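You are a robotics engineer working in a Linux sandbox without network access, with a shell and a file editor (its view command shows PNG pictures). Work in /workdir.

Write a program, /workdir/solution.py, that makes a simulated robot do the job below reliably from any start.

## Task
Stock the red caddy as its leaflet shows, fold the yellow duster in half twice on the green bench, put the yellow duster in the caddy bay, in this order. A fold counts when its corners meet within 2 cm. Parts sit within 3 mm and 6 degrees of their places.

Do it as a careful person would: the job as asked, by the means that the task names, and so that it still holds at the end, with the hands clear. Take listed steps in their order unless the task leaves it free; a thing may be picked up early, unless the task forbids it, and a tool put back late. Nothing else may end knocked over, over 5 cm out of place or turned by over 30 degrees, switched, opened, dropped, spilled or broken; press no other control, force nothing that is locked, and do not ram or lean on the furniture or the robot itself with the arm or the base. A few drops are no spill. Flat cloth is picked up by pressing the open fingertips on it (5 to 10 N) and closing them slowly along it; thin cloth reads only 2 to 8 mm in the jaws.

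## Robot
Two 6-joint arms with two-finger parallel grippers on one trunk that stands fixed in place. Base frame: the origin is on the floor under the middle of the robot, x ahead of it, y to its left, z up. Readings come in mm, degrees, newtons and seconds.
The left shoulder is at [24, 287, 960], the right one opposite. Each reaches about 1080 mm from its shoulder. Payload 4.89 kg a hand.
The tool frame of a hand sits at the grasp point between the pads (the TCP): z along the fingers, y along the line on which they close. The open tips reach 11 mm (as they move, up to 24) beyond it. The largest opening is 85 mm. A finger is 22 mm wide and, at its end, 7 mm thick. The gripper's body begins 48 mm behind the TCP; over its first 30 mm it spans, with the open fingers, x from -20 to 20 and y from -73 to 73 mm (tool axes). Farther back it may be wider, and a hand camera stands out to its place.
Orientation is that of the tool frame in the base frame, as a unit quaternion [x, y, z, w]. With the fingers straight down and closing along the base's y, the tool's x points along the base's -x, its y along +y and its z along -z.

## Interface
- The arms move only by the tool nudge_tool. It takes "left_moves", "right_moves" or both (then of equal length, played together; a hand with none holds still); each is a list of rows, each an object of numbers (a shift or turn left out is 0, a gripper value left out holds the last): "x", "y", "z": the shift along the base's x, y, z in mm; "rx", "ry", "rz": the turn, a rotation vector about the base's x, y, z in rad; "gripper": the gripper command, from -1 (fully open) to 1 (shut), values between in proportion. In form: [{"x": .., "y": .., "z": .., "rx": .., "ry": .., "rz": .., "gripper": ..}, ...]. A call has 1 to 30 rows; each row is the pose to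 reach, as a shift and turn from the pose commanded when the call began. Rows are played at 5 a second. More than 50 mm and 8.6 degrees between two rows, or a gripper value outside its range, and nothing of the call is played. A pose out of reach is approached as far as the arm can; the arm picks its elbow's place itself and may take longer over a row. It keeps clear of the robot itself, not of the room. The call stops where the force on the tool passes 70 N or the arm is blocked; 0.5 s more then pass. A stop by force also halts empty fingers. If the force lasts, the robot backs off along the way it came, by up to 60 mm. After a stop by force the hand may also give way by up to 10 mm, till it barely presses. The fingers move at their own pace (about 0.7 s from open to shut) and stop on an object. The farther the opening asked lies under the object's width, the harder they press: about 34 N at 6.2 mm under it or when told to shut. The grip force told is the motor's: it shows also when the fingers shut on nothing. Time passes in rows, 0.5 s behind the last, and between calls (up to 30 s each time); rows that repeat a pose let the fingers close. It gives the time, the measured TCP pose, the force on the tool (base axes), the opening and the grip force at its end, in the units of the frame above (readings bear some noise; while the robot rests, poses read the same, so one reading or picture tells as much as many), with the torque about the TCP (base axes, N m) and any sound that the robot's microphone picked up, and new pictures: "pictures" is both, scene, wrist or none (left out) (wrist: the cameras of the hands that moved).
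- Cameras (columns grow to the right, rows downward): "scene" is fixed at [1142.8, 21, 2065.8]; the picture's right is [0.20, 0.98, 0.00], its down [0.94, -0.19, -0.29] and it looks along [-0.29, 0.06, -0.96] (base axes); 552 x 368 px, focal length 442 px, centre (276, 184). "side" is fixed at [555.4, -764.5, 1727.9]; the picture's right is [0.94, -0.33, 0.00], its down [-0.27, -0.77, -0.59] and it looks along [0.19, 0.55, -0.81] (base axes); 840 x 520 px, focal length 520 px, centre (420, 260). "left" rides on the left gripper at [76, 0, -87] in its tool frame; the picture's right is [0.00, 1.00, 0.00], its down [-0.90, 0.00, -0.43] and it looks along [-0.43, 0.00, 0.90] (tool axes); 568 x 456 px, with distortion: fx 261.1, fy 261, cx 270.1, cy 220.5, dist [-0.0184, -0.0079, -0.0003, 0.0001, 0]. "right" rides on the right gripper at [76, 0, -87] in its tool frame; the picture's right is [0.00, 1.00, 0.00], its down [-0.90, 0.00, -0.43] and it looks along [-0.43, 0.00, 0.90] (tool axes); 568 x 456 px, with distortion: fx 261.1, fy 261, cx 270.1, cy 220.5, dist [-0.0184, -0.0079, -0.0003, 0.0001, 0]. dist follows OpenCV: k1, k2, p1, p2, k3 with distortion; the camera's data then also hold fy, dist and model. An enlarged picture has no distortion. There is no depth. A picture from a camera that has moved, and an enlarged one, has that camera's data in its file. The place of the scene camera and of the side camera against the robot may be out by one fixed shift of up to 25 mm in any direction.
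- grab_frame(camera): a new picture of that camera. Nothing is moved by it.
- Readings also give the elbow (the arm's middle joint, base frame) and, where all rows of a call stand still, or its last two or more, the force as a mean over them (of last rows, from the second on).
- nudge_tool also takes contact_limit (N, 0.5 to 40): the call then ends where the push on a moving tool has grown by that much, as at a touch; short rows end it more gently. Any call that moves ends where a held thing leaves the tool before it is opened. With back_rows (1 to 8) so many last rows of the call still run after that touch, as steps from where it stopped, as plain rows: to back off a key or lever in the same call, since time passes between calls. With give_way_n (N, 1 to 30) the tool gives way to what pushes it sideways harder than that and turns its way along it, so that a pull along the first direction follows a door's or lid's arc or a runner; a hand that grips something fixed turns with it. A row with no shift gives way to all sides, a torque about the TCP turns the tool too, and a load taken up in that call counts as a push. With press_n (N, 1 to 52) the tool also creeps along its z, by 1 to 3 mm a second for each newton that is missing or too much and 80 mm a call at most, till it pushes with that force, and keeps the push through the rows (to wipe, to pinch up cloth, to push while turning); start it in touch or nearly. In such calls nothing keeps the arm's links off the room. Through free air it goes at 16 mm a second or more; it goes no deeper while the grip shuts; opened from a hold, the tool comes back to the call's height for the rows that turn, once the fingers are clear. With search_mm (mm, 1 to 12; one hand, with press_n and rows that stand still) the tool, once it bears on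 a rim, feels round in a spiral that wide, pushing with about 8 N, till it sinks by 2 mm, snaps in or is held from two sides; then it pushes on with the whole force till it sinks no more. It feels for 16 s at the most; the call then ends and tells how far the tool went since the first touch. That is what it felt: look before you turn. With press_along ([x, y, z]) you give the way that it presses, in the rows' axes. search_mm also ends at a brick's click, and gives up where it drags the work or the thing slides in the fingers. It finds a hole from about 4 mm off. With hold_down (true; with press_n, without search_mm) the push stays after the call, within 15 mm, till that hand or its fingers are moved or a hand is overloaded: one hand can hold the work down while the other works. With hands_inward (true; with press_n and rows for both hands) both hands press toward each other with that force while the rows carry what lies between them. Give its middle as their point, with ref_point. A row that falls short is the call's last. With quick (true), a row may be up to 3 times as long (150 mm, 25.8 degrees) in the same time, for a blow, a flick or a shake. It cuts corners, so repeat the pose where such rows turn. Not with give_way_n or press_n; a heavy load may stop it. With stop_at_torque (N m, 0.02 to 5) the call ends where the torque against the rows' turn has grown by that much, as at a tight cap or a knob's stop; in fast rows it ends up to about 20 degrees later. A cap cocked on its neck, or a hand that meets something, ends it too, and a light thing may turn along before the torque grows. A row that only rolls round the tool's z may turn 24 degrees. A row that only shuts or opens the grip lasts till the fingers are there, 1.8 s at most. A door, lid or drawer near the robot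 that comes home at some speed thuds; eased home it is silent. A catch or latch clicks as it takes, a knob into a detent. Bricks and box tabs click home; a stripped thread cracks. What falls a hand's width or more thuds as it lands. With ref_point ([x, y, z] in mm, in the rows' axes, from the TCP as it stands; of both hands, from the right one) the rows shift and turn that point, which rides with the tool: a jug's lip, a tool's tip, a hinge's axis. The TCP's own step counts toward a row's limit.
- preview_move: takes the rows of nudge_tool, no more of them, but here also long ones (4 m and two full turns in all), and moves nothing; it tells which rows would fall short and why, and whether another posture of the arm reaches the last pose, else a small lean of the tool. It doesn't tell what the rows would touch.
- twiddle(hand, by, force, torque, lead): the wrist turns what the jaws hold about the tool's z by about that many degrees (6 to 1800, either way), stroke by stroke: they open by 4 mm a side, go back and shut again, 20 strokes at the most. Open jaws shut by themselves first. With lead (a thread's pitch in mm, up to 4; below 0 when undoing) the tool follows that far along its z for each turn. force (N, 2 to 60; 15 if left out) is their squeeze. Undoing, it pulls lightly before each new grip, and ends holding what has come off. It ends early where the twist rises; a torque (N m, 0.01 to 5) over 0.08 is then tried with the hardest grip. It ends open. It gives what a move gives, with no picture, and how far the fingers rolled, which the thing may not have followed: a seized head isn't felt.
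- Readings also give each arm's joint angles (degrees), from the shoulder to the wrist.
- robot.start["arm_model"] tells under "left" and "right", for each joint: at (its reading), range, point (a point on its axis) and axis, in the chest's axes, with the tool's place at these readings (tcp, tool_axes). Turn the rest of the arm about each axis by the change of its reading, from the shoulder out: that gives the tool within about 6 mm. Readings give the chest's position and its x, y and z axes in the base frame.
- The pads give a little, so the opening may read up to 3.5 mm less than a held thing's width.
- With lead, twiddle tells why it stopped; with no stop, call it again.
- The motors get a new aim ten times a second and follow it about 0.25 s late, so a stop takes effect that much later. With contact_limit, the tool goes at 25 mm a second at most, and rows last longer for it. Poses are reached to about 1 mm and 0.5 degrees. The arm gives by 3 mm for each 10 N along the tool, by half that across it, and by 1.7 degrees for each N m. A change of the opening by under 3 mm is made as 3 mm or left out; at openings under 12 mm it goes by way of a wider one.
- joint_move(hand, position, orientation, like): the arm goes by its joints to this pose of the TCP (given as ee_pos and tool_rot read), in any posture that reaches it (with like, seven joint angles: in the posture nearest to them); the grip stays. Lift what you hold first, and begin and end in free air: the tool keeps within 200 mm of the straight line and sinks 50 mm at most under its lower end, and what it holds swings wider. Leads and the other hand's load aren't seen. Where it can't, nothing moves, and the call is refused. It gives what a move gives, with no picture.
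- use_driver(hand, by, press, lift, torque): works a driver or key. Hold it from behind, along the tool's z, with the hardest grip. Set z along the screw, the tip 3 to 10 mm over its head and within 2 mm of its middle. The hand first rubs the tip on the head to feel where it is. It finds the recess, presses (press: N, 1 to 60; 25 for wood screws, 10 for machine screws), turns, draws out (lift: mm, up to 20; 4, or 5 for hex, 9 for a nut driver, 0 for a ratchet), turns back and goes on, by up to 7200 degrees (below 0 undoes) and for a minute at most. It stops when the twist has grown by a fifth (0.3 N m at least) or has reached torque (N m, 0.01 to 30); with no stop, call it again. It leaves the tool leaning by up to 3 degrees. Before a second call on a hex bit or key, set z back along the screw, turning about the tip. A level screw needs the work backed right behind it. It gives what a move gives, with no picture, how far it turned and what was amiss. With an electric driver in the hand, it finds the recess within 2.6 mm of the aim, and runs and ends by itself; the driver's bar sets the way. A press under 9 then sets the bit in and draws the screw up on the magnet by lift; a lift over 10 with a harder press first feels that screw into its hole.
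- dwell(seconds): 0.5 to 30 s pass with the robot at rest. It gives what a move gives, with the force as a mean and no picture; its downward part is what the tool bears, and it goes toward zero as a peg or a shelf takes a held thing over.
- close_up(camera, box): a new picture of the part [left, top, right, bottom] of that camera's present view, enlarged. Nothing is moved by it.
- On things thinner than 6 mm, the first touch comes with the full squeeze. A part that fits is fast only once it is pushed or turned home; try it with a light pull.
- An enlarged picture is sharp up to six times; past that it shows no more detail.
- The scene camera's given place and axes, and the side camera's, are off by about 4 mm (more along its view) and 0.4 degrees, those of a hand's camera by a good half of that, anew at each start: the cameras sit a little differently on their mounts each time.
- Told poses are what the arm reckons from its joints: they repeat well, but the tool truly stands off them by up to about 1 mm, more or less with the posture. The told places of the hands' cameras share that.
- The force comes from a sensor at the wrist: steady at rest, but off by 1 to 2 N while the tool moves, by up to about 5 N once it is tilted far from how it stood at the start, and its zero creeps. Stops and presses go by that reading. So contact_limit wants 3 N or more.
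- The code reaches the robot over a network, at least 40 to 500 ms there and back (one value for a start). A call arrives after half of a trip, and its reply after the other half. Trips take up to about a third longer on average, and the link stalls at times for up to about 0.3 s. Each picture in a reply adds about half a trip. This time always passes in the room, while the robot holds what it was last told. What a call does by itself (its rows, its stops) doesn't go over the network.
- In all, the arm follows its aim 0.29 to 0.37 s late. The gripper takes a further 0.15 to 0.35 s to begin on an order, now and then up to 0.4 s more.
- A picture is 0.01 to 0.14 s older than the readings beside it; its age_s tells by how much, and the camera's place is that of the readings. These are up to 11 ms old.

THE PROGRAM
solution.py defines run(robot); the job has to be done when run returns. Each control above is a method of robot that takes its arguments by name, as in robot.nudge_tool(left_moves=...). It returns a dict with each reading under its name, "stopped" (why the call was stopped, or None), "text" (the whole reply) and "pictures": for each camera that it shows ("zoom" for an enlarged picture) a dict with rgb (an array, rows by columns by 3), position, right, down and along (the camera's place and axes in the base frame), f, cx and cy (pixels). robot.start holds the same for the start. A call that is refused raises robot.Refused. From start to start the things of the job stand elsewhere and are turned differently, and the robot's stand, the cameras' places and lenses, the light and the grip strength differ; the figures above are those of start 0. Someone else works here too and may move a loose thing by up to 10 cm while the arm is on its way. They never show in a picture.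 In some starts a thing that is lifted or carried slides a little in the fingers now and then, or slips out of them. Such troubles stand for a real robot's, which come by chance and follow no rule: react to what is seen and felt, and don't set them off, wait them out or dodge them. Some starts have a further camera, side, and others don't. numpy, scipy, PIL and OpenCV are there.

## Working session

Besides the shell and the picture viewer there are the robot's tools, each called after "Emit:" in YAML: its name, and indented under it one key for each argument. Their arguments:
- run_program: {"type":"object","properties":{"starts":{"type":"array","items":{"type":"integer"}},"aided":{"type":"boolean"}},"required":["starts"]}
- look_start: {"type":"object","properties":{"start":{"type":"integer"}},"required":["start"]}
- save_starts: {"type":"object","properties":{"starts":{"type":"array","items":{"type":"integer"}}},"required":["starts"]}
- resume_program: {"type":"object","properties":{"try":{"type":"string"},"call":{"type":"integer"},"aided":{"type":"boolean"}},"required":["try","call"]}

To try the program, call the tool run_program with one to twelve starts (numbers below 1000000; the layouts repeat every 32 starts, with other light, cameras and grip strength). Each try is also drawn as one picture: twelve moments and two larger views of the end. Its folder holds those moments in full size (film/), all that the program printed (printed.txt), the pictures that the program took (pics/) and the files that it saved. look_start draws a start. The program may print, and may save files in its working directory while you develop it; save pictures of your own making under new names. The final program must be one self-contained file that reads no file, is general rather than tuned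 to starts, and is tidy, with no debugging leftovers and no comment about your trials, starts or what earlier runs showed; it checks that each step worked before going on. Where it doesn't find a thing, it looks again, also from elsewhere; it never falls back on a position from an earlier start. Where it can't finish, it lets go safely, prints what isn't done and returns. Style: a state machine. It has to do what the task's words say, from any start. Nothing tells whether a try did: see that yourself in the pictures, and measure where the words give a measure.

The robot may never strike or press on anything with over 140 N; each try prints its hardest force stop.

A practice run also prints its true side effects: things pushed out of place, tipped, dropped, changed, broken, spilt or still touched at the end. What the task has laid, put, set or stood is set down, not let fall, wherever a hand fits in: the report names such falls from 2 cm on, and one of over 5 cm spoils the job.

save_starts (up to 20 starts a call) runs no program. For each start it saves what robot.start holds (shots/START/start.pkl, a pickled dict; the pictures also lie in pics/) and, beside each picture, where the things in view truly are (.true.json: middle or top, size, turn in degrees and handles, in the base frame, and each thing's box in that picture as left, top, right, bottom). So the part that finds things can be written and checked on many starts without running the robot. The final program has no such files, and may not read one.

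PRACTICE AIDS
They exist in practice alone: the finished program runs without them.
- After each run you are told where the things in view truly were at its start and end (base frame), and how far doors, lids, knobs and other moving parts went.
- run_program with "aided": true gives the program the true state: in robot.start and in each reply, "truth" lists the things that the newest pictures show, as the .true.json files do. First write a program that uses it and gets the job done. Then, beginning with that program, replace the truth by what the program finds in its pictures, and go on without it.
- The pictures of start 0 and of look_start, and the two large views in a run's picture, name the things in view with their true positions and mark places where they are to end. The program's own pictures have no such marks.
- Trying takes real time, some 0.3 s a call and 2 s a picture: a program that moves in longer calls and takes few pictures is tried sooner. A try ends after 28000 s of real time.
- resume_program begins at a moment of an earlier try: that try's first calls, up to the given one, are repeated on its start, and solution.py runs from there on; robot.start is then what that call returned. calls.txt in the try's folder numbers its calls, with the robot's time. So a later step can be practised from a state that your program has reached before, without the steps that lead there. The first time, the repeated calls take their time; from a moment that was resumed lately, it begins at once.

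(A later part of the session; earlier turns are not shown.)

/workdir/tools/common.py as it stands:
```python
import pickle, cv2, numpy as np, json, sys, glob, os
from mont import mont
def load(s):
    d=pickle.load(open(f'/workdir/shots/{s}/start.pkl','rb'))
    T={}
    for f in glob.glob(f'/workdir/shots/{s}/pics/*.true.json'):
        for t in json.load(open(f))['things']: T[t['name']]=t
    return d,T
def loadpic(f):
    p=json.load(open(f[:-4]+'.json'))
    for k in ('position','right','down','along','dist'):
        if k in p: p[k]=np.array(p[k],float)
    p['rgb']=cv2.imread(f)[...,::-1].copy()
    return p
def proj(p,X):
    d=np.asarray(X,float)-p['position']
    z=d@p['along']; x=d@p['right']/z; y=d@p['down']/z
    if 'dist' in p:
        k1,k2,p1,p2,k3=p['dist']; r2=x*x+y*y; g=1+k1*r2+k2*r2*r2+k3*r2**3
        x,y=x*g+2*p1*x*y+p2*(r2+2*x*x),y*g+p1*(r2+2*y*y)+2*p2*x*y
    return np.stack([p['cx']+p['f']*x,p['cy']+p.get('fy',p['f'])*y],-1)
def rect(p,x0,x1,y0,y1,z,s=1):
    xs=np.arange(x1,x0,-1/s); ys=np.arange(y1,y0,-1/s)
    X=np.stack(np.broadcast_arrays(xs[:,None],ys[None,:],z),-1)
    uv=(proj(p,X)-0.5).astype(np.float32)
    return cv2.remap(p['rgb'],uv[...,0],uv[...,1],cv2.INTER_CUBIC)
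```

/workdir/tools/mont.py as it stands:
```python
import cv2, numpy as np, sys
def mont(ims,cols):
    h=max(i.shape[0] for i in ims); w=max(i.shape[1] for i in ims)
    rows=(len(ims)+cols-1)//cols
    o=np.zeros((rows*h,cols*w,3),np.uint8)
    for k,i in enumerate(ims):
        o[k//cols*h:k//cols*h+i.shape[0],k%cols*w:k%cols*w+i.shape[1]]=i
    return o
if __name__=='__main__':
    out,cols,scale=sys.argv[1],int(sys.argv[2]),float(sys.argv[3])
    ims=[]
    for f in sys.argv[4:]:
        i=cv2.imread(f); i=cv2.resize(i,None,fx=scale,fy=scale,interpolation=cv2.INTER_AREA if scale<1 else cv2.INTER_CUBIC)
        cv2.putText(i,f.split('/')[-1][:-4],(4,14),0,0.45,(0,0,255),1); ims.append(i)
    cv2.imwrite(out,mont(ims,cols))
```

View /tmp/a.png

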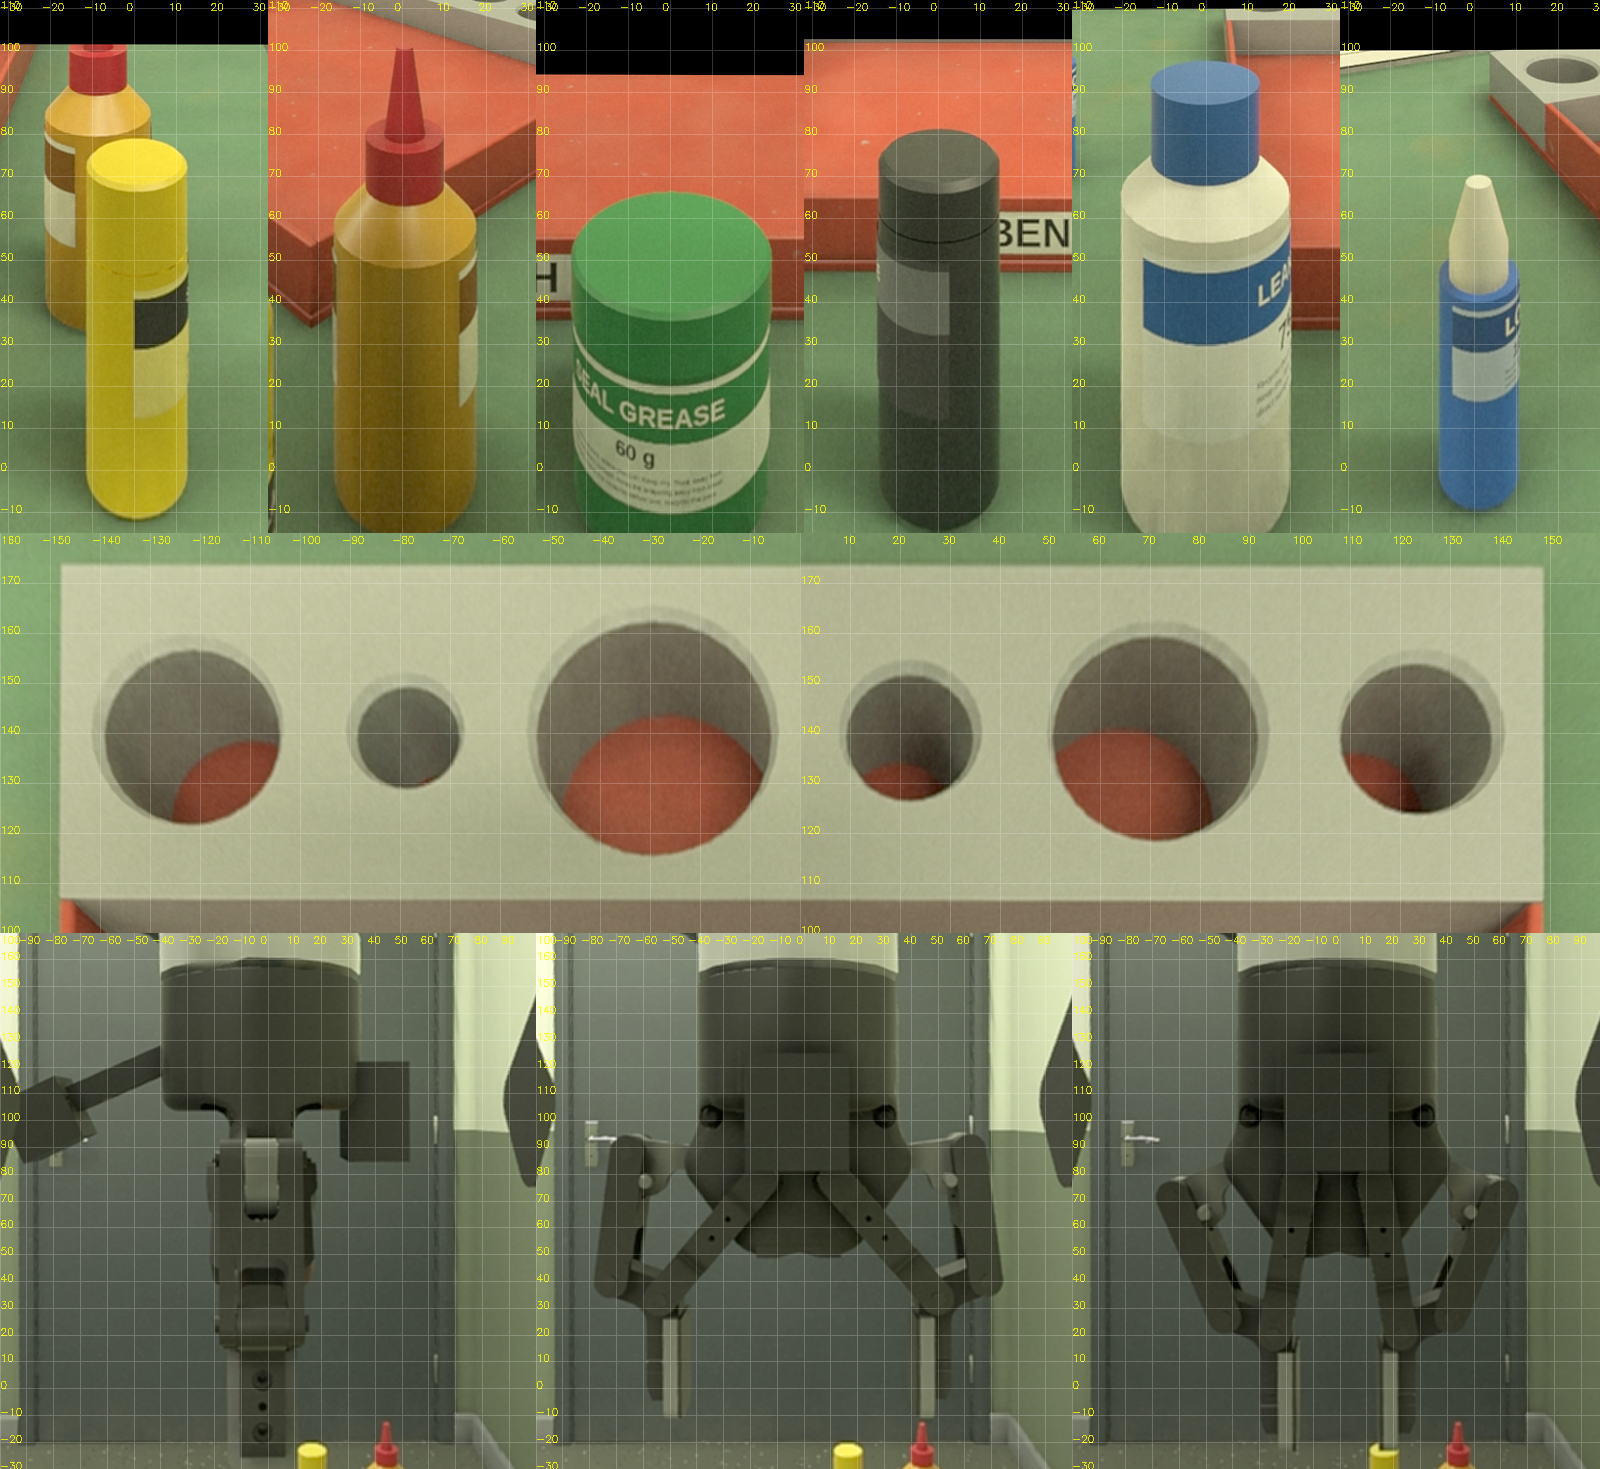

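```bash
cd /workdir; mkdir -p src; cat > src/10_base.py <<'E'
"""Stock the red caddy, fold the yellow duster in half twice and lay it in the caddy's bay.

Lengths are in mm, angles in degrees, places in the robot's base frame.
"""
from collections import namedtuple

import cv2
import numpy as np
from scipy import ndimage
from scipy.spatial.transform import Rotation

SIDES = ("left", "right")
UP = np.array([0.0, 0.0, 1.0])
BENCH_Z = 740.0

# The caddy in its own axes: from the bay's middle on the bench, toward the rack, leftward, up.
BAY_HALF = (106.5, 146.0)
CADDY_NEAR, CADDY_FAR, CADDY_HALF_WIDTH = -110.5, 175.5, 150.0
FLOOR_HEIGHT, RIM_HEIGHT, CHAMFER = 4.0, 26.0, 1.5
HOLE_ROW = 141.0

# profile: (radius, height) from the foot up; bands: (from, to, colour) along the height;
# grips: heights at which the pads may take it; hole: its place along the rack and its radius.
Bottle = namedtuple("Bottle", "name profile bands grips hole hole_radius")
BOTTLES = (  # in the order of the leaflet's steps
    Bottle("oil dropper", ((17, 0), (17, 60), (9.3, 70), (9.3, 82), (5, 82), (1.8, 102)),
           ((0, 70, "orange"), (70, 102, "red")), (48, 52), 125.0, 17.9),
    Bottle("thread locker", ((9.5, 0), (9.5, 48), (7, 48), (7, 56), (3, 70)),
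           ((0, 48, "blue"), (48, 70, "white")), (45,), 80.0, 10.4),
    Bottle("grease pot", ((23, 0), (23, 37), (24, 37), (24, 54), (23, 55)),
           ((37, 55, "green"),), (46,), 29.7, 23.9),
    Bottle("sealant stick", ((12, 0), (12, 74), (11, 75)),
           ((0, 75, "yellow"),), (58, 64), -23.0, 12.9),
    Bottle("leak tester", ((20, 0), (20, 66), (13, 76), (13, 94)),
           ((0, 76, "white"), (76, 94, "blue")), (52, 57), -73.0, 20.9),
    Bottle("graphite puffer", ((14.5, 0), (14.5, 74.5), (13, 76)),
           ((0, 76, "black"),), (58, 65), -126.0, 15.4),
)

Pose = namedtuple("Pose", "pos rot")
Stand = namedtuple("Stand", "foot axis")


class Setback(Exception):
    """A step did not work; the state machine decides how to go on."""


# ---------------------------------------------------------------- geometry

def unit(v):
    v = np.asarray(v, float)
    return v / np.linalg.norm(v, axis=-1, keepdims=True)


def span(a, b):
    """The distance between two points as seen from above."""
    return float(np.hypot(a[0] - b[0], a[1] - b[1]))


def level(v):
    return unit([v[0], v[1], 0.0])


def toward(heading):
    return np.array([np.cos(np.radians(heading)), np.sin(np.radians(heading)), 0.0])


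def heading_of(v):
    return float(np.degrees(np.arctan2(v[1], v[0])))


def left_of(v):
    return np.cross(UP, v)


def above(point, height):
    """The point at this height over the bench."""
    return np.array([point[0], point[1], BENCH_Z + height])


def turn(axis, angle):
    return Rotation.from_rotvec(unit(axis) * np.radians(angle)).as_matrix()


def rotation_between(a, b):
    return Rotation.from_matrix(b @ a.T).as_rotvec()


def blend(a, b, share):
    rot = Rotation.from_rotvec(share * rotation_between(a.rot, b.rot)).as_matrix() @ a.rot
    return Pose(a.pos + share * (b.pos - a.pos), rot)


def shifted(pose, by):
    return Pose(pose.pos + by, pose.rot)


def tool_axes(ahead, tilt, up=UP):
    """Fingers pointing against `up`, leaned toward `ahead`; the camera is on the side ahead."""
    sin, cos = np.sin(np.radians(tilt)), np.cos(np.radians(tilt))
    x, z = ahead * cos + up * sin, ahead * sin - up * cos
    return np.column_stack([x, np.cross(z, x), z])


def across(axis):
    """Two unit vectors square to the axis and to each other."""
    first = unit(np.cross(axis, [0.0, 1.0, 0.0] if abs(axis[2]) > 0.7 else UP))
    return first, np.cross(axis, first)


def bottle_radius(bottle):
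    return max(radius for radius, _ in bottle.profile)


def bottle_height(bottle):
    return bottle.profile[-1][1]


def radius_at(bottle, height):
    radii, heights = np.transpose(bottle.profile)
    return np.interp(height, heights, radii, left=-1.0, right=-1.0)


def upright(stand):
    return stand.axis[2] > 0.9


class Caddy:
    """Where the caddy stands."""

    def __init__(self, x, y, heading):
        self.place = np.array([x, y, heading], float)
        self.origin = above((x, y), 0.0)
        self.ahead = toward(heading)
        self.axes = np.array([self.ahead, left_of(self.ahead), UP])

    def to_base(self, local):
        return self.origin + np.asarray(local, float) @ self.axes

    def to_local(self, points):
        return (np.asarray(points, float) - self.origin) @ self.axes.T

    def seat(self, bottle):
        """Where this bottle's foot belongs."""
        return self.to_base([HOLE_ROW, bottle.hole, FLOOR_HEIGHT])

    def covers(self, points, margin=0.0):
        u, v, _ = np.moveaxis(self.to_local(points), -1, 0)
        return ((u > CADDY_NEAR - margin) & (u < CADDY_FAR + margin)
                & (np.abs(v) < CADDY_HALF_WIDTH + margin))

    def ground(self, points):
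        """The height of what a thing would rest on at these places."""
        on_rack = self.to_local(points)[..., 0] > BAY_HALF[0]
        return BENCH_Z + self.covers(points) * np.where(on_rack, RIM_HEIGHT, FLOOR_HEIGHT)


E
cat > src/20_arm.py <<'E'
# ---------------------------------------------------------------- the arms' shape and reach

SHOULDER = {"left": np.array([60.0, 420.0, 960.0]), "right": np.array([60.0, -420.0, 960.0])}
WRIST_OFFSET = {"left": -134.0, "right": 134.0}
UPPER_ARM, FOREARM, WRIST_LINK, TOOL_LENGTH = 425.0, 392.0, 100.0, 242.0
LONGEST_STRETCH, WIDEST_ROLL, WIDEST_OPENING = 811.0, 170.0, 85.0
CAMERA_ON_TOOL = np.array([76.0, 0.0, -87.0])
CAMERA_LEAN = 25.5

Posture = namedtuple("Posture", "stretch roll sway links")


def tip_reach(opening):
    """How far the fingertips stand beyond the TCP."""
    return 24.0 - 13.0 * (max(opening - 5.0, 0.0) / 80.0) ** 2.4


def wrist_axes(side, pos, fingers):
    """The wrist's middle, the arm's outward and sideways axes, and the wrist link's axis."""
    wrist = pos - TOOL_LENGTH * fingers
    out = wrist - SHOULDER[side]
    skew = np.arcsin(np.clip(WRIST_OFFSET[side] / np.hypot(out[0], out[1]), -1.0, 1.0))
    radial = toward(heading_of(out) - np.degrees(skew))
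    sideways = left_of(radial)
    return wrist, radial, sideways, unit(np.cross(sideways, fingers))


def posture(side, pose):
    """How far the arm is stretched, its last joint rolled and its tool swayed, and its links."""
    fingers = pose.rot[:, 2]
    wrist, radial, sideways, link = wrist_axes(side, pose.pos, fingers)
    knee = wrist - WRIST_LINK * link
    out, rise = (knee - SHOULDER[side]) @ radial, knee[2] - SHOULDER[side][2]
    stretch = np.hypot(out, rise)
    bend = (UPPER_ARM ** 2 + stretch ** 2 - FOREARM ** 2) / (2 * UPPER_ARM * stretch)
    slope = np.arctan2(rise, out) + np.arccos(np.clip(bend, -1.0, 1.0))
    elbow = SHOULDER[side] + UPPER_ARM * (radial * np.cos(slope) + UP * np.sin(slope))
    offset = WRIST_OFFSET[side] * sideways
    links = ((elbow, knee - offset), (knee - 1.25 * offset, knee),
             (knee - 25 * link, wrist), (wrist - 25 * fingers, wrist + 95 * fingers))
    roll = np.degrees(np.arctan2(link @ pose.rot[:, 1], -link @ pose.rot[:, 0]))
    return Posture(stretch, roll, np.degrees(np.arcsin(fingers @ sideways)), links)


def reachable(side, pose):
    arm = posture(side, pose)
    return 250 < arm.stretch < LONGEST_STRETCH and abs(arm.roll) < WIDEST_ROLL and abs(arm.sway) < 60


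def rolled(side, pos, fingers, roll):
    """The pose with these fingers and this angle of the last joint."""
    x = turn(fingers, roll) @ -wrist_axes(side, pos, fingers)[3]
    return Pose(pos, np.column_stack([x, np.cross(fingers, x), fingers]))


def hand_boxes(opening):
    """The gripper as boxes in tool axes: their lower and their upper corners."""
    gap, tip = opening / 2, tip_reach(opening)
    finger = [(11, gap, gap + 7, tip - 38, tip),
              (11, gap + 7, gap + 12.5, tip - 38, tip - 6),
              (18, gap - 2, gap + 18, tip - 50, tip - 37),
              (18, gap - 2, gap + 33, tip - 62, tip - 43),
              (20, 10, (gap + 33 + 62 + 0.16 * opening) / 2, tip - 80, tip - 60),
              (20, 10, 62 + 0.16 * opening, -96, tip - 78)]
    boxes = [((-x, y0, z0), (x, y1, z1)) for x, y0, y1, z0, z1 in finger]
    boxes += [((-x, -y1, z0), (x, -y0, z1)) for x, y0, y1, z0, z1 in finger]
    boxes += [((-20, -32, -104), (20, 32, -48)), ((-38, -38, -160), (38, 38, -103)),
              ((-56, -18, -122), (-28, 18, -84)), ((37, -18, -128), (100, 18, -84))]
    return np.array(boxes, float).transpose(1, 0, 2)


def box_corners(boxes):
    picks = np.array([[i, j, k] for i in (0, 1) for j in (0, 1) for k in (0, 1)], bool)
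    return np.where(picks, boxes[1][:, None], boxes[0][:, None])


def hand_gap(pose, opening, points):
    """The least distance from the gripper to the points."""
    local = (points - pose.pos) @ pose.rot
    local = local[np.linalg.norm(local - [20, 0, -65], axis=1) < 150]
    if not len(local):
        return 50.0
    low, high = hand_boxes(opening)
    outside = np.maximum(low - local[:, None], local[:, None] - high).clip(min=0)
    return float(np.sqrt((outside ** 2).sum(axis=2).min()))


def lowest_point(pose, opening):
    return float(pose.pos[2] + (box_corners(hand_boxes(opening)) @ pose.rot[2]).min())


def link_gap(side, pose, points, radius=48.0):
    """The least distance from the forearm and the wrist to the points."""
    gap = np.inf
    for a, b in posture(side, pose).links:
        share = np.clip((points - a) @ (b - a) / ((b - a) @ (b - a)), 0, 1)
        gap = min(gap, np.linalg.norm(points - a - share[:, None] * (b - a), axis=1).min())
    return float(gap - radius)


def bottle_points(bottle, stand, step=5.0, around=20):
    """Points all over a bottle's skin."""
    top = bottle_height(bottle)
    heights = np.linspace(0, top, int(top / step) + 1)
    radii = np.append(radius_at(bottle, heights), [bottle.profile[-1][0] / 2, 0.0])
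    heights = np.append(heights, [top, top])
    angles = np.linspace(0, 2 * np.pi, around, endpoint=False)
    first, second = across(stand.axis)
    ring = np.outer(np.cos(angles), first) + np.outer(np.sin(angles), second)
    return (stand.foot + heights[:, None, None] * stand.axis + radii[:, None, None] * ring).reshape(-1, 3)


def grid(us, vs, heights):
    return np.stack(np.meshgrid(us, vs, heights), axis=-1).reshape(-1, 3)


def caddy_points(caddy):
    """Points on the caddy's walls and rack, and on a slope behind it for the leaflet."""
    lengthwise = np.arange(CADDY_NEAR, CADDY_FAR, 6.0)
    crosswise = np.linspace(-CADDY_HALF_WIDTH, CADDY_HALF_WIDTH, 51)
    wall = [RIM_HEIGHT / 2, RIM_HEIGHT]
    leaflet = grid([CADDY_FAR + 15], np.arange(-330, 331, 20.0), np.arange(0, 270, 20.0))
    leaflet[:, 0] += 0.55 * leaflet[:, 2]
    return caddy.to_base(np.vstack([
        grid(lengthwise, [-CADDY_HALF_WIDTH, -BAY_HALF[1], BAY_HALF[1], CADDY_HALF_WIDTH], wall),
        grid([CADDY_NEAR, -BAY_HALF[0], BAY_HALF[0]], crosswise, wall),
        grid(np.linspace(BAY_HALF[0], CADDY_FAR, 10), crosswise, [RIM_HEIGHT]), leaflet]))


# ---------------------------------------------------------------- moving

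class Rig:
    """The robot's controls, in absolute poses."""

    def __init__(self, robot):
        self.robot = robot
        self.reading = robot.start

    def pose(self, side):
        return Pose(np.array(self.reading[side + "_ee_pos"], float),
                    Rotation.from_quat(self.reading[side + "_tool_rot"]).as_matrix())

    def opening(self, side):
        return self.reading[side + "_grip_width"]

    def force(self, side):
        return np.array(self.reading[side + "_force"], float)

    def picture(self, camera):
        return self.robot.grab_frame(camera=camera)["pictures"][camera]

    def close_up(self, camera, box):
        return self.robot.close_up(camera=camera, box=[int(edge) for edge in box])["pictures"]["zoom"]

    def play(self, steps, **options):
        """Play rows of (pose, opening) for each side; gives the reason of a stop, or None."""
        base = {side: self.pose(side) for side in steps}
        for first in range(0, len(next(iter(steps.values()))), 30):
            moves = {}
            for side, rows in steps.items():
                part = rows[first:first + 30]
                moves[side + "_moves"] = [self.row(base[side], *row) for row in part]
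                base[side] = part[-1][0]
            self.reading = self.robot.nudge_tool(**moves, **options)
            if self.reading["stopped"]:
                return self.reading["stopped"]
        return None

    @staticmethod
    def row(base, pose, opening):
        change = np.concatenate([pose.pos - base.pos, rotation_between(base.rot, pose.rot)])
        row = dict(zip(("x", "y", "z", "rx", "ry", "rz"), (round(float(c), 5) for c in change)))
        if opening is not None:
            row["gripper"] = float(np.clip(1 - 2 * opening / WIDEST_OPENING, -1, 1))
        return row

    def move(self, paths, pace=45.0, opening=None, rest=0, **options):
        """Take the hands together through their lists of poses, `pace` mm a row at most."""
        steps = {side: [] for side in paths}
        here = {side: self.pose(side) for side in paths}
        for goals in zip(*paths.values()):
            goals = dict(zip(paths, goals))
            count = max(1, int(np.ceil(max(
                max(np.linalg.norm(goals[side].pos - here[side].pos) / pace,
                    np.degrees(np.linalg.norm(rotation_between(here[side].rot, goals[side].rot))) / 8.0)
                for side in paths))))
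            for side in paths:
                steps[side] += [(blend(here[side], goals[side], (k + 1) / count), opening)
                                for k in range(count)]
            here = goals
        return self.play({side: rows + rows[-1:] * rest for side, rows in steps.items()}, **options)

    def reach(self, paths, **options):
        """A move that has to arrive."""
        stop = self.move(paths, **options)
        if stop:
            raise Setback(stop)
        for side, path in paths.items():
            if np.linalg.norm(self.pose(side).pos - path[-1].pos) > 8:
                raise Setback(f"the {side} hand fell short")

    def settle(self, side, goal, within=0.35):
        """Take out what is left between the hand and its goal."""
        for _ in range(3):
            if np.linalg.norm(self.pose(side).pos - goal.pos) < within:
                return
            self.reach({side: [goal]}, pace=10.0, rest=1)

    def grip(self, sides, openings, **options):
        """Take the jaws through these openings with the hands at rest."""
        return self.play({side: [(self.pose(side), opening) for opening in openings] for side in sides},
                         **options)

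    def travel(self, goals, floor, opening=None):
        """Take empty hands to their goals: up over the floor, across, then down."""
        paths = {}
        legs = 1
        for side, goal in goals.items():
            legs = max(legs, int(abs(posture(side, goal).roll - posture(side, self.pose(side)).roll) / 38) + 1,
                       int(span(goal.pos, self.pose(side).pos) / 220) + 1)
        for side, goal in goals.items():
            start = self.pose(side)
            rolls = posture(side, start).roll, posture(side, goal).roll
            path = []
            for share in np.linspace(0, 1, legs + 1):
                pos = start.pos + share * (goal.pos - start.pos)
                fingers = unit(start.rot[:, 2] + share * (goal.rot[:, 2] - start.rot[:, 2]))
                pos[2] = max(pos[2], floor + 26)
                path.append(rolled(side, pos, fingers, rolls[0] + share * (rolls[1] - rolls[0])))
            paths[side] = path + [goal]
        self.reach(paths, opening=opening)


E
cat > src/30_plan.py <<'E'
# ---------------------------------------------------------------- planning a bottle's way

Grasp = namedtuple("Grasp", "tilt height depth")
Plan = namedtuple("Plan", "score side grasp pick place")
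PICK_SLACK, RELEASE_SLACK = 20.0, 7.0


def grasp_pose(stand, ahead, grasp):
    rot = tool_axes(ahead, grasp.tilt, stand.axis)
    return Pose(stand.foot + grasp.height * stand.axis - grasp.depth * rot[:, 2], rot)


class Room:
    """What the hand has to keep clear of while it handles one bottle."""

    def __init__(self, caddy, others, bench_edge):
        self.caddy, self.bench_edge = caddy, bench_edge
        self.bottles = np.vstack([np.zeros((1, 3))] + [bottle_points(*other) for other in others.items()])
        self.fixed = caddy_points(caddy)
        self.coarse = np.vstack([self.bottles[::5], self.fixed[::5]])

    def gap(self, side, pose, opening):
        """The room around the arm; close to the bench and the caddy a small gap will do."""
        lowest_link = min([np.inf] + [end[2] for link in posture(side, pose).links for end in link
                                      if end[0] > self.bench_edge - 60])
        return min(hand_gap(pose, opening, self.bottles),
                   3 * hand_gap(pose, opening, self.fixed),
                   5 * (lowest_point(pose, opening) - self.caddy.ground(pose.pos).clip(max=BENCH_Z + FLOOR_HEIGHT)),
                   link_gap(side, pose, self.coarse) / 2, (lowest_link - 48 - BENCH_Z) / 2)


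def grasps_for(bottle, stand):
    if upright(stand):
        return [Grasp(tilt, height, 6.0) for tilt in (30, 36, 42, 22, 12) for height in bottle.grips]
    radius = bottle.profile[0][0]
    tip = tip_reach(2 * radius)
    depths = {tilt: tip - (radius - 2 - 11 * np.cos(np.radians(tilt))) / np.sin(np.radians(tilt))
              for tilt in (58, 66, 74)}
    return [Grasp(tilt, bottle.grips[0] - 6, max(depth, 6.0)) for tilt, depth in depths.items()]


def holds_at(room, side, stand, grasp, opening, lift):
    """The poses for a grasp on a bottle that the arm reaches, each with a score."""
    found = []
    for ahead in [toward(h) for h in range(-130, 131, 8)] if upright(stand) else [-UP]:
        pose = grasp_pose(stand, ahead, grasp)
        if not (reachable(side, pose) and reachable(side, shifted(pose, lift * UP))):
            continue
        arm = posture(side, pose)
        strain = max(arm.stretch - 790, 0) / 8 + abs(arm.sway) / 25 + max(abs(arm.roll) - 163, 0) / 4
        found.append((min(room.gap(side, pose, opening), 12.0), strain, pose))
    return found


def carry_path(pick, place, floor):
    """From over the pick to over the place, with the TCP at the floor's height or more."""
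    ends = [Pose(np.append(pose.pos[:2], max(pose.pos[2], floor)), pose.rot) for pose in (pick, place)]
    return [blend(*ends, share) for share in np.linspace(0, 1, 9)]


def joins(side, pick, place):
    """Whether the wrist can turn straight from one pose to the other."""
    path = carry_path(pick, place, BENCH_Z + 120)
    rolls = [posture(side, pose).roll for pose in path]
    return all(reachable(side, pose) for pose in path) and np.abs(np.diff(rolls)).max() < 60


def plan_move(room, bottle, stand, goal, sides=SIDES, least_gap=2.5):
    """The best way to take a bottle from where it is and stand it with its foot at the goal."""
    best = None
    width = 2 * bottle_radius(bottle)
    own_skin = bottle_points(bottle, stand)
    for side in sides:
        for grasp in grasps_for(bottle, stand):
            places = holds_at(room, side, Stand(goal, UP), grasp, width + RELEASE_SLACK, 70)
            places = [place for place in places if place[0] > least_gap]
            picks = holds_at(room, side, stand, grasp, width + PICK_SLACK, 70) if places else []
            picks = [pick for pick in picks
                     if pick[0] > least_gap and hand_gap(pick[2], width + PICK_SLACK, own_skin) > 3]
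            pairs = [(min(pick[0], place[0]) + 0.2 * (pick[0] + place[0]) - pick[1] - place[1]
                      - abs(grasp.tilt - 30) / 8, pick[2], place[2]) for pick in picks for place in places]
            for score, pick, place in sorted(pairs, key=lambda pair: -pair[0]):
                if best and score <= best.score:
                    break
                if joins(side, pick, place):
                    best = Plan(score, side, grasp, pick, place)
    return best


def carry_floor(room, side, bottle, held, pick, place):
    """The lowest height of the TCP at which hand and bottle pass over everything on the way."""
    width = 2 * bottle_radius(bottle)
    skin = bottle_points(bottle, held, step=12.0, around=10)
    for floor in np.arange(min(pick.pos[2], place.pos[2]), BENCH_Z + 230, 10.0):
        path = carry_path(pick, place, floor)
        path += [blend(a, b, 0.5) for a, b in zip(path, path[1:])]
        for pose in path:
            points = pose.pos + skin @ pose.rot.T
            near = room.bottles[np.linalg.norm(room.bottles - points.mean(axis=0), axis=1) < 90]
            if (points[:, 2].min() < BENCH_Z + RIM_HEIGHT + 8 or room.gap(side, pose, width) < 10
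                    or (len(near) and np.linalg.norm(points[:, None] - near, axis=2).min() < 12)):
                break
        else:
            return floor
    return BENCH_Z + 230


E
cat > tools/S.py <<'E'
import glob
exec(''.join(open(f).read() for f in sorted(glob.glob('/workdir/src/[1-8]*.py'))))
E
cat > tools/tplan.py <<'E'
from common import *
from S import *
import time
d,T=load(0)
for side in SIDES:
    P=Pose(np.array(d[side+'_ee_pos']),Rotation.from_quat(d[side+'_tool_rot']).as_matrix()); a=posture(side,P); print(a.roll,d[side+'_joint angles'],a.links[0][0],d[side+'_elbow'],a.links[1], np.abs(rolled(side,P.pos,P.rot[:,2],a.roll).rot-P.rot).max())
for s in map(int,sys.argv[1:]):
    d,T=load(s); cad=Caddy(*T['caddy bay']['top'][:2],0); edge=T['green bench']['top'][0]-340
    st={b:Stand(above(T[b.name]['centre'],0),UP) for b in BOTTLES}
    out=[]; t=time.time()
    for b in BOTTLES:
        room=Room(cad,{k:v for k,v in st.items() if k!=b},edge)
        p=plan_move(room,b,st[b],cad.seat(b))
        if p is None: out.append('NONE')
        else:
            w=2*bottle_radius(b)
            held=Stand((st[b].foot-p.pick.pos)@p.pick.rot,UP@p.pick.rot)
            fl=carry_floor(room,p.side,b,held,p.pick,p.place)
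            out.append('%s t%d h%d/%d g%.0f/%.0f s%d f%d'%(p.side[0],p.grasp.tilt,heading_of(p.pick.rot[:,2]),heading_of(p.place.rot[:,2]),min(99,room.gap(p.side,p.pick,w+PICK_SLACK)),room.gap(p.side,p.place,w+RELEASE_SLACK),posture(p.side,p.place).stretch,fl-p.pick.pos[2]))
        st[b]=Stand(cad.seat(b),UP)
    print(s,' | '.join(out),'%.0fs'%(time.time()-t))
E
cd tools; python3 tplan.py 0 2 8 10 19 20
```

```text
164.6841250722426 [15.3, 6.4, 0.0, 92.3, 98.6, 90.0, 15.3] [ 294.43009823  355.79736245 1308.63383424] [104.0, 401.1, 1381.9] (array([ 681.09192551,  284.6370863 , 1323.3       ]), array([ 636.84842702,  123.08597105, 1323.3       ])) 2.220446049250313e-16
177.17457959658083 [-2.8, -5.0, 0.0, 107.8, 102.7, 90.0, -2.8] [ 217.13066582 -427.75485405 1354.80984803] [23.0, -411.0, 1383.0] (array([ 602.72187499, -480.32567179, 1297.        ]), array([ 610.97843659, -313.0292905 , 1297.        ])) 4.440892098500626e-16
0 NONE | NONE | NONE | NONE | NONE | NONE 0s
2 NONE | NONE | NONE | NONE | NONE | NONE 0s
8 NONE | NONE | NONE | NONE | NONE | NONE 0s
10 NONE | NONE | NONE | NONE | NONE | NONE 0s
19 NONE | NONE | NONE | NONE | NONE | NONE 0s
20 NONE | NONE | NONE | NONE | NONE | NONE 0s
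```

```bash
cd /workdir; sed -i 's/unit(np.cross(sideways, fingers))/unit(np.cross(fingers, sideways))/' src/20_arm.py; cd tools; python3 tplan.py 0 2 8 10 19 20
```

```text
-15.315874927757397 [15.3, 6.4, 0.0, 92.3, 98.6, 90.0, 15.3] [ 105.58480032  407.51583336 1382.36379054] [104.0, 401.1, 1381.9] (array([ 488.19507148,  337.46514421, 1323.3       ]), array([ 443.95157298,  175.91402895, 1323.3       ])) 6.108235873890714e-17
-2.825420403419177 [-2.8, -5.0, 0.0, 107.8, 102.7, 90.0, -2.8] [  22.71160157 -418.1597094  1383.35704632] [23.0, -411.0, 1383.0] (array([ 402.96500182, -470.46709078, 1297.        ]), array([ 411.22156341, -303.1707095 , 1297.        ])) 2.220446049250313e-16
0 r t30 h6/29 g13/32 s734 f40 | r t22 h38/70 g39/8 s782 f80 | r t30 h22/54 g25/15 s733 f40 | r t30 h-34/-58 g50/12 s772 f40 | r t30 h38/62 g34/15 s738 f90 | r t30 h29/70 g50/12 s756 f40 3s
2 r t30 h14/29 g40/20 s783 f40 | r t36 h54/70 g14/6 s806 f40 | r t30 h29/54 g50/15 s783 f40 | r t36 h-34/-50 g50/9 s798 f40 | r t30 h38/62 g43/15 s789 f100 | r t30 h38/62 g50/9 s790 f110 2s
8 r t30 h29/29 g29/20 s734 f40 | r t22 h38/70 g9/8 s782 f90 | r t30 h6/54 g65/15 s733 f40 | r t30 h-1/-58 g31/12 s772 f80 | r t30 h38/62 g50/15 s738 f90 | r t30 h14/70 g50/12 s756 f40 3s
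10 l t30 h-18/6 g12/20 s777 f40 | r t30 h86/70 g15/7 s804 f40 | r t30 h38/54 g50/15 s767 f40 | r t30 h14/78 g50/11 s790 f40 | r t30 h54/62 g50/15 s752 f90 | r t30 h46/70 g50/12 s758 f110 3s
19 r t42 h29/38 g15/32 s790 f40 | r t42 h46/62 g37/3 s802 f60 | r t36 h13/54 g50/14 s788 f40 | r t36 h29/70 g17/8 s805 f40 | r t30 h46/62 g48/15 s794 f100 | r t36 h38/70 g50/11 s796 f80 2s
20 r t30 h-26/-1 g24/20 s782 f80 | r t30 h14/70 g58/7 s788 f40 | r t30 h-130/54 g40/15 s753 f40 | r t30 h22/86 g50/13 s797 f40 | r t30 h46/62 g26/15 s744 f100 | r t30 h46/70 g50/12 s754 f90 3s
```

```bash
cd /workdir; python3 - <<'E'
s=open('src/30_plan.py').read()
a=s.index('def carry_path'); b=s.index('def plan_move')
s=s[:a]+'''def joins(side, pick, place):
    """Whether the wrist can turn straight from one pose to the other."""
    path = [shifted(blend(pick, place, share), 70 * UP) for share in np.linspace(0, 1, 9)]
    rolls = [posture(side, pose).roll for pose in path]
    return all(reachable(side, pose) for pose in path) and np.abs(np.diff(rolls)).max() < 60


'''+s[b:s.index('def carry_floor')]+'''def low_route(room, side, bottle, held, corners):
    """Poses along the corners, each no higher than hand and bottle need to pass over things."""
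    width = 2 * bottle_radius(bottle)
    skin = bottle_points(bottle, held, step=12.0, around=10)
    wanted = min(10.0, room.gap(side, corners[0], width) - 1, room.gap(side, corners[-1], width) - 1)

    def passes(pose):
        points = pose.pos + skin @ pose.rot.T
        near = room.bottles[np.linalg.norm(room.bottles - points.mean(axis=0), axis=1) < 90]
        return (points[:, 2].min() > BENCH_Z + RIM_HEIGHT + 7 and room.gap(side, pose, width) > wanted
                and not (len(near) and np.linalg.norm(points[:, None] - near, axis=2).min() < 11))

    route = [corners[0]]
    for a, b in zip(corners, corners[1:]):
        count = int(max(span(a.pos, b.pos) / 18, np.linalg.norm(rotation_between(a.rot, b.rot)) / 0.12)) + 1
        route += [blend(a, b, (k + 1) / count) for k in range(count)]
    lifts = [next((lift for lift in range(0, 160, 5) if passes(shifted(pose, lift * UP))), 160)
             for pose in route]
    lifts = ndimage.maximum_filter1d(lifts, 3, mode="nearest")
    return [shifted(pose, lift * UP) for pose, lift in zip(route, lifts)]


def carry_route(room, side, bottle, held, pick, place):
    """The lowest of a few ways from over the pick to over the place."""
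    caddy = room.caddy
    doorstep = shifted(place, -60 * caddy.ahead)
    inner = np.array([BAY_HALF[0] - 60, BAY_HALF[1] - 60, 0.0])
    in_bay = caddy.to_base(caddy.to_local(pick.pos).clip(-inner, inner))
    detour = Pose(np.append(in_bay[:2], pick.pos[2]), pick.rot)
    routes = [low_route(room, side, bottle, held, corners)
              for corners in ([pick, doorstep, place], [pick, detour, doorstep, place], [pick, place])]
    routes = [route for route in routes if all(reachable(side, pose) for pose in route)] or routes[-1:]
    return min(routes, key=lambda route: sum(pose.pos[2] - pick.pos[2] - 25 for pose in route))


'''
open('src/30_plan.py','w').write(s)
s=open('tools/tplan.py').read()
s=s.replace("fl=carry_floor(room,p.side,b,held,p.pick,p.place)","fl=max(q.pos[2] for q in carry_route(room,p.side,b,held,p.pick,p.place))")
open('tools/tplan.py','w').write(s)
E
cd tools; python3 tplan.py 0 2 8 10 19 20
cd ..; cat > exp/a1.py <<'E'
np.set_printoptions(precision=1, suppress=True, linewidth=200)
def project(p,X):
    d=np.asarray(X,float)-p['position']
    z=d@p['along']; x=d@p['right']/z; y=d@p['down']/z
    return np.stack([p['cx']+p['f']*x,p['cy']+p['f']*y],-1)
import json
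def run(robot):
    rig=Rig(robot); T={}; log=[]
    def see(r,tag):
        for t in r.get('truth') or []: T[t['name']]=t
        log.append(dict(tag=tag,truth=r.get('truth'),pose={s:[rig.pose(s).pos.tolist(),rig.pose(s).rot.tolist(),rig.opening(s)] for s in SIDES}))
        json.dump(log,open('log.json','w'))
        return r
    def look(side,tag): return see(robot.grab_frame(camera=side),tag)['pictures'][side]
    see(robot.start,'start')
    cad=Caddy(*T['caddy bay']['top'][:2],0); edge=T['green bench']['top'][0]-340
    rig.travel({'left':Pose(np.array([520,480,1050.]),tool_axes(toward(180),0))},900)
    rot=tool_axes(toward(35),25.5)
    rig.travel({'right':Pose(cad.to_base([-60,0,440])-rot@CAMERA_ON_TOOL,rot)},900,opening=85); look('right','survey')
    for b in BOTTLES:
        st={k:Stand(np.array(T[k.name]['centre'])-UP*bottle_height(k)/2,UP) for k in BOTTLES}
        room=Room(cad,{k:v for k,v in st.items() if k!=b},edge)
        p=plan_move(room,b,st[b],cad.seat(b)); s=p.side; w=2*bottle_radius(b)
        rig.travel({s:shifted(p.pick,UP*(bottle_height(b)+40-p.grasp.height))},860,opening=w+PICK_SLACK); look(s,'hover '+b.name)
        now=np.array(T[b.name]['centre'])-UP*bottle_height(b)/2
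        if span(now,st[b].foot)>2:
            print('MOVED',b.name,now,st[b].foot); st[b]=Stand(now,UP)
            p=plan_move(room,b,st[b],cad.seat(b)); s=p.side
            rig.travel({s:shifted(p.pick,UP*(bottle_height(b)+40-p.grasp.height))},860,opening=w+PICK_SLACK)
        rig.reach({s:[p.pick]},pace=20); e0=rig.pose(s).pos-p.pick.pos; rig.settle(s,p.pick); e1=rig.pose(s).pos-p.pick.pos
        rig.grip([s],[w+8,w+2,w-3,0,0,0]); look(s,'grasp '+b.name)
        print(b.name,s,p.grasp,'err',e0,e1,'w',rig.opening(s),rig.reading[s+'_grip_force'],rig.force(s),T[b.name]['centre'],st[b].foot)
        held=Stand((st[b].foot-p.pick.pos)@p.pick.rot,UP@p.pick.rot)
        route=carry_route(room,s,b,held,p.pick,p.place)
        stop=rig.move({s:route},pace=30)
        rig.settle(s,route[-1]); look(s,'over '+b.name)
        print('  over',stop,'w',rig.opening(s),rig.force(s),T[b.name]['centre'],T[b.name]['tilt'],cad.seat(b),rig.pose(s).pos-route[-1].pos, np.degrees(rotation_between(rig.pose(s).rot,route[-1].rot)))
        if rig.opening(s)<5: print('LOST'); look('scene','lost'); return
        stop=rig.move({s:[shifted(p.place,-3*UP)]},pace=4,contact_limit=6); look(s,'in '+b.name)
        print('  down',stop and stop[:40],rig.pose(s).pos-p.place.pos,rig.force(s),T[b.name]['centre'],T[b.name]['tilt'])
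        rig.grip([s],[w+RELEASE_SLACK]*3)
        rig.reach({s:[shifted(p.place,UP*(bottle_height(b)+40-p.grasp.height))]},pace=25); look(s,'after '+b.name)
        print('  end',T[b.name]['centre'],T[b.name]['tilt'],rig.reading['clock'])
    rig.travel({'right':Pose(np.array([520,-250,1000.]),tool_axes(toward(120),0))},900); look('scene','end')
E
cat > mk <<'E'
#!/bin/bash
cd /workdir; cat src/[1-8]*.py "$@" > solution.py
E
./mk exp/a1.py
```

```text
-15.315874927757397 [15.3, 6.4, 0.0, 92.3, 98.6, 90.0, 15.3] [ 105.58480032  407.51583336 1382.36379054] [104.0, 401.1, 1381.9] (array([ 488.19507148,  337.46514421, 1323.3       ]), array([ 443.95157298,  175.91402895, 1323.3       ])) 6.108235873890714e-17
-2.825420403419177 [-2.8, -5.0, 0.0, 107.8, 102.7, 90.0, -2.8] [  22.71160157 -418.1597094  1383.35704632] [23.0, -411.0, 1383.0] (array([ 402.96500182, -470.46709078, 1297.        ]), array([ 411.22156341, -303.1707095 , 1297.        ])) 2.220446049250313e-16
0 r t30 h6/29 g13/32 s734 f38 | r t22 h38/70 g39/8 s782 f38 | r t30 h22/54 g25/15 s733 f38 | r t30 h-34/-58 g50/12 s772 f38 | r t30 h38/62 g34/15 s738 f38 | r t30 h29/70 g50/12 s756 f38 3s
2 r t30 h14/29 g40/20 s783 f38 | r t36 h54/70 g14/6 s806 f38 | r t30 h29/54 g50/15 s783 f38 | r t36 h-34/-50 g50/9 s798 f38 | r t30 h38/62 g43/15 s789 f38 | r t30 h38/62 g50/9 s790 f38 3s
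8 r t30 h29/29 g29/20 s734 f38 | r t22 h38/70 g9/8 s782 f38 | r t30 h6/54 g65/15 s733 f38 | r t30 h-1/-58 g31/12 s772 f38 | r t30 h38/62 g50/15 s738 f38 | r t30 h14/70 g50/12 s756 f38 3s
10 l t30 h-18/6 g12/20 s777 f38 | r t30 h86/70 g15/7 s804 f38 | r t30 h38/54 g50/15 s767 f38 | r t30 h14/78 g50/11 s790 f38 | r t30 h54/62 g50/15 s752 f38 | r t30 h46/70 g50/12 s758 f38 3s
19 r t42 h29/38 g15/32 s790 f38 | r t42 h46/62 g37/3 s802 f38 | r t36 h13/54 g50/14 s788 f38 | r t36 h29/70 g17/8 s805 f38 | r t30 h46/62 g48/15 s794 f38 | r t36 h38/70 g50/11 s796 f38 2s
20 r t30 h-26/-1 g24/20 s782 f55 | r t30 h14/70 g58/7 s788 f38 | r t30 h-130/54 g40/15 s753 f38 | r t30 h22/86 g50/13 s797 f38 | r t30 h46/62 g26/15 s744 f38 | r t30 h46/70 g50/12 s754 f38 3s
```

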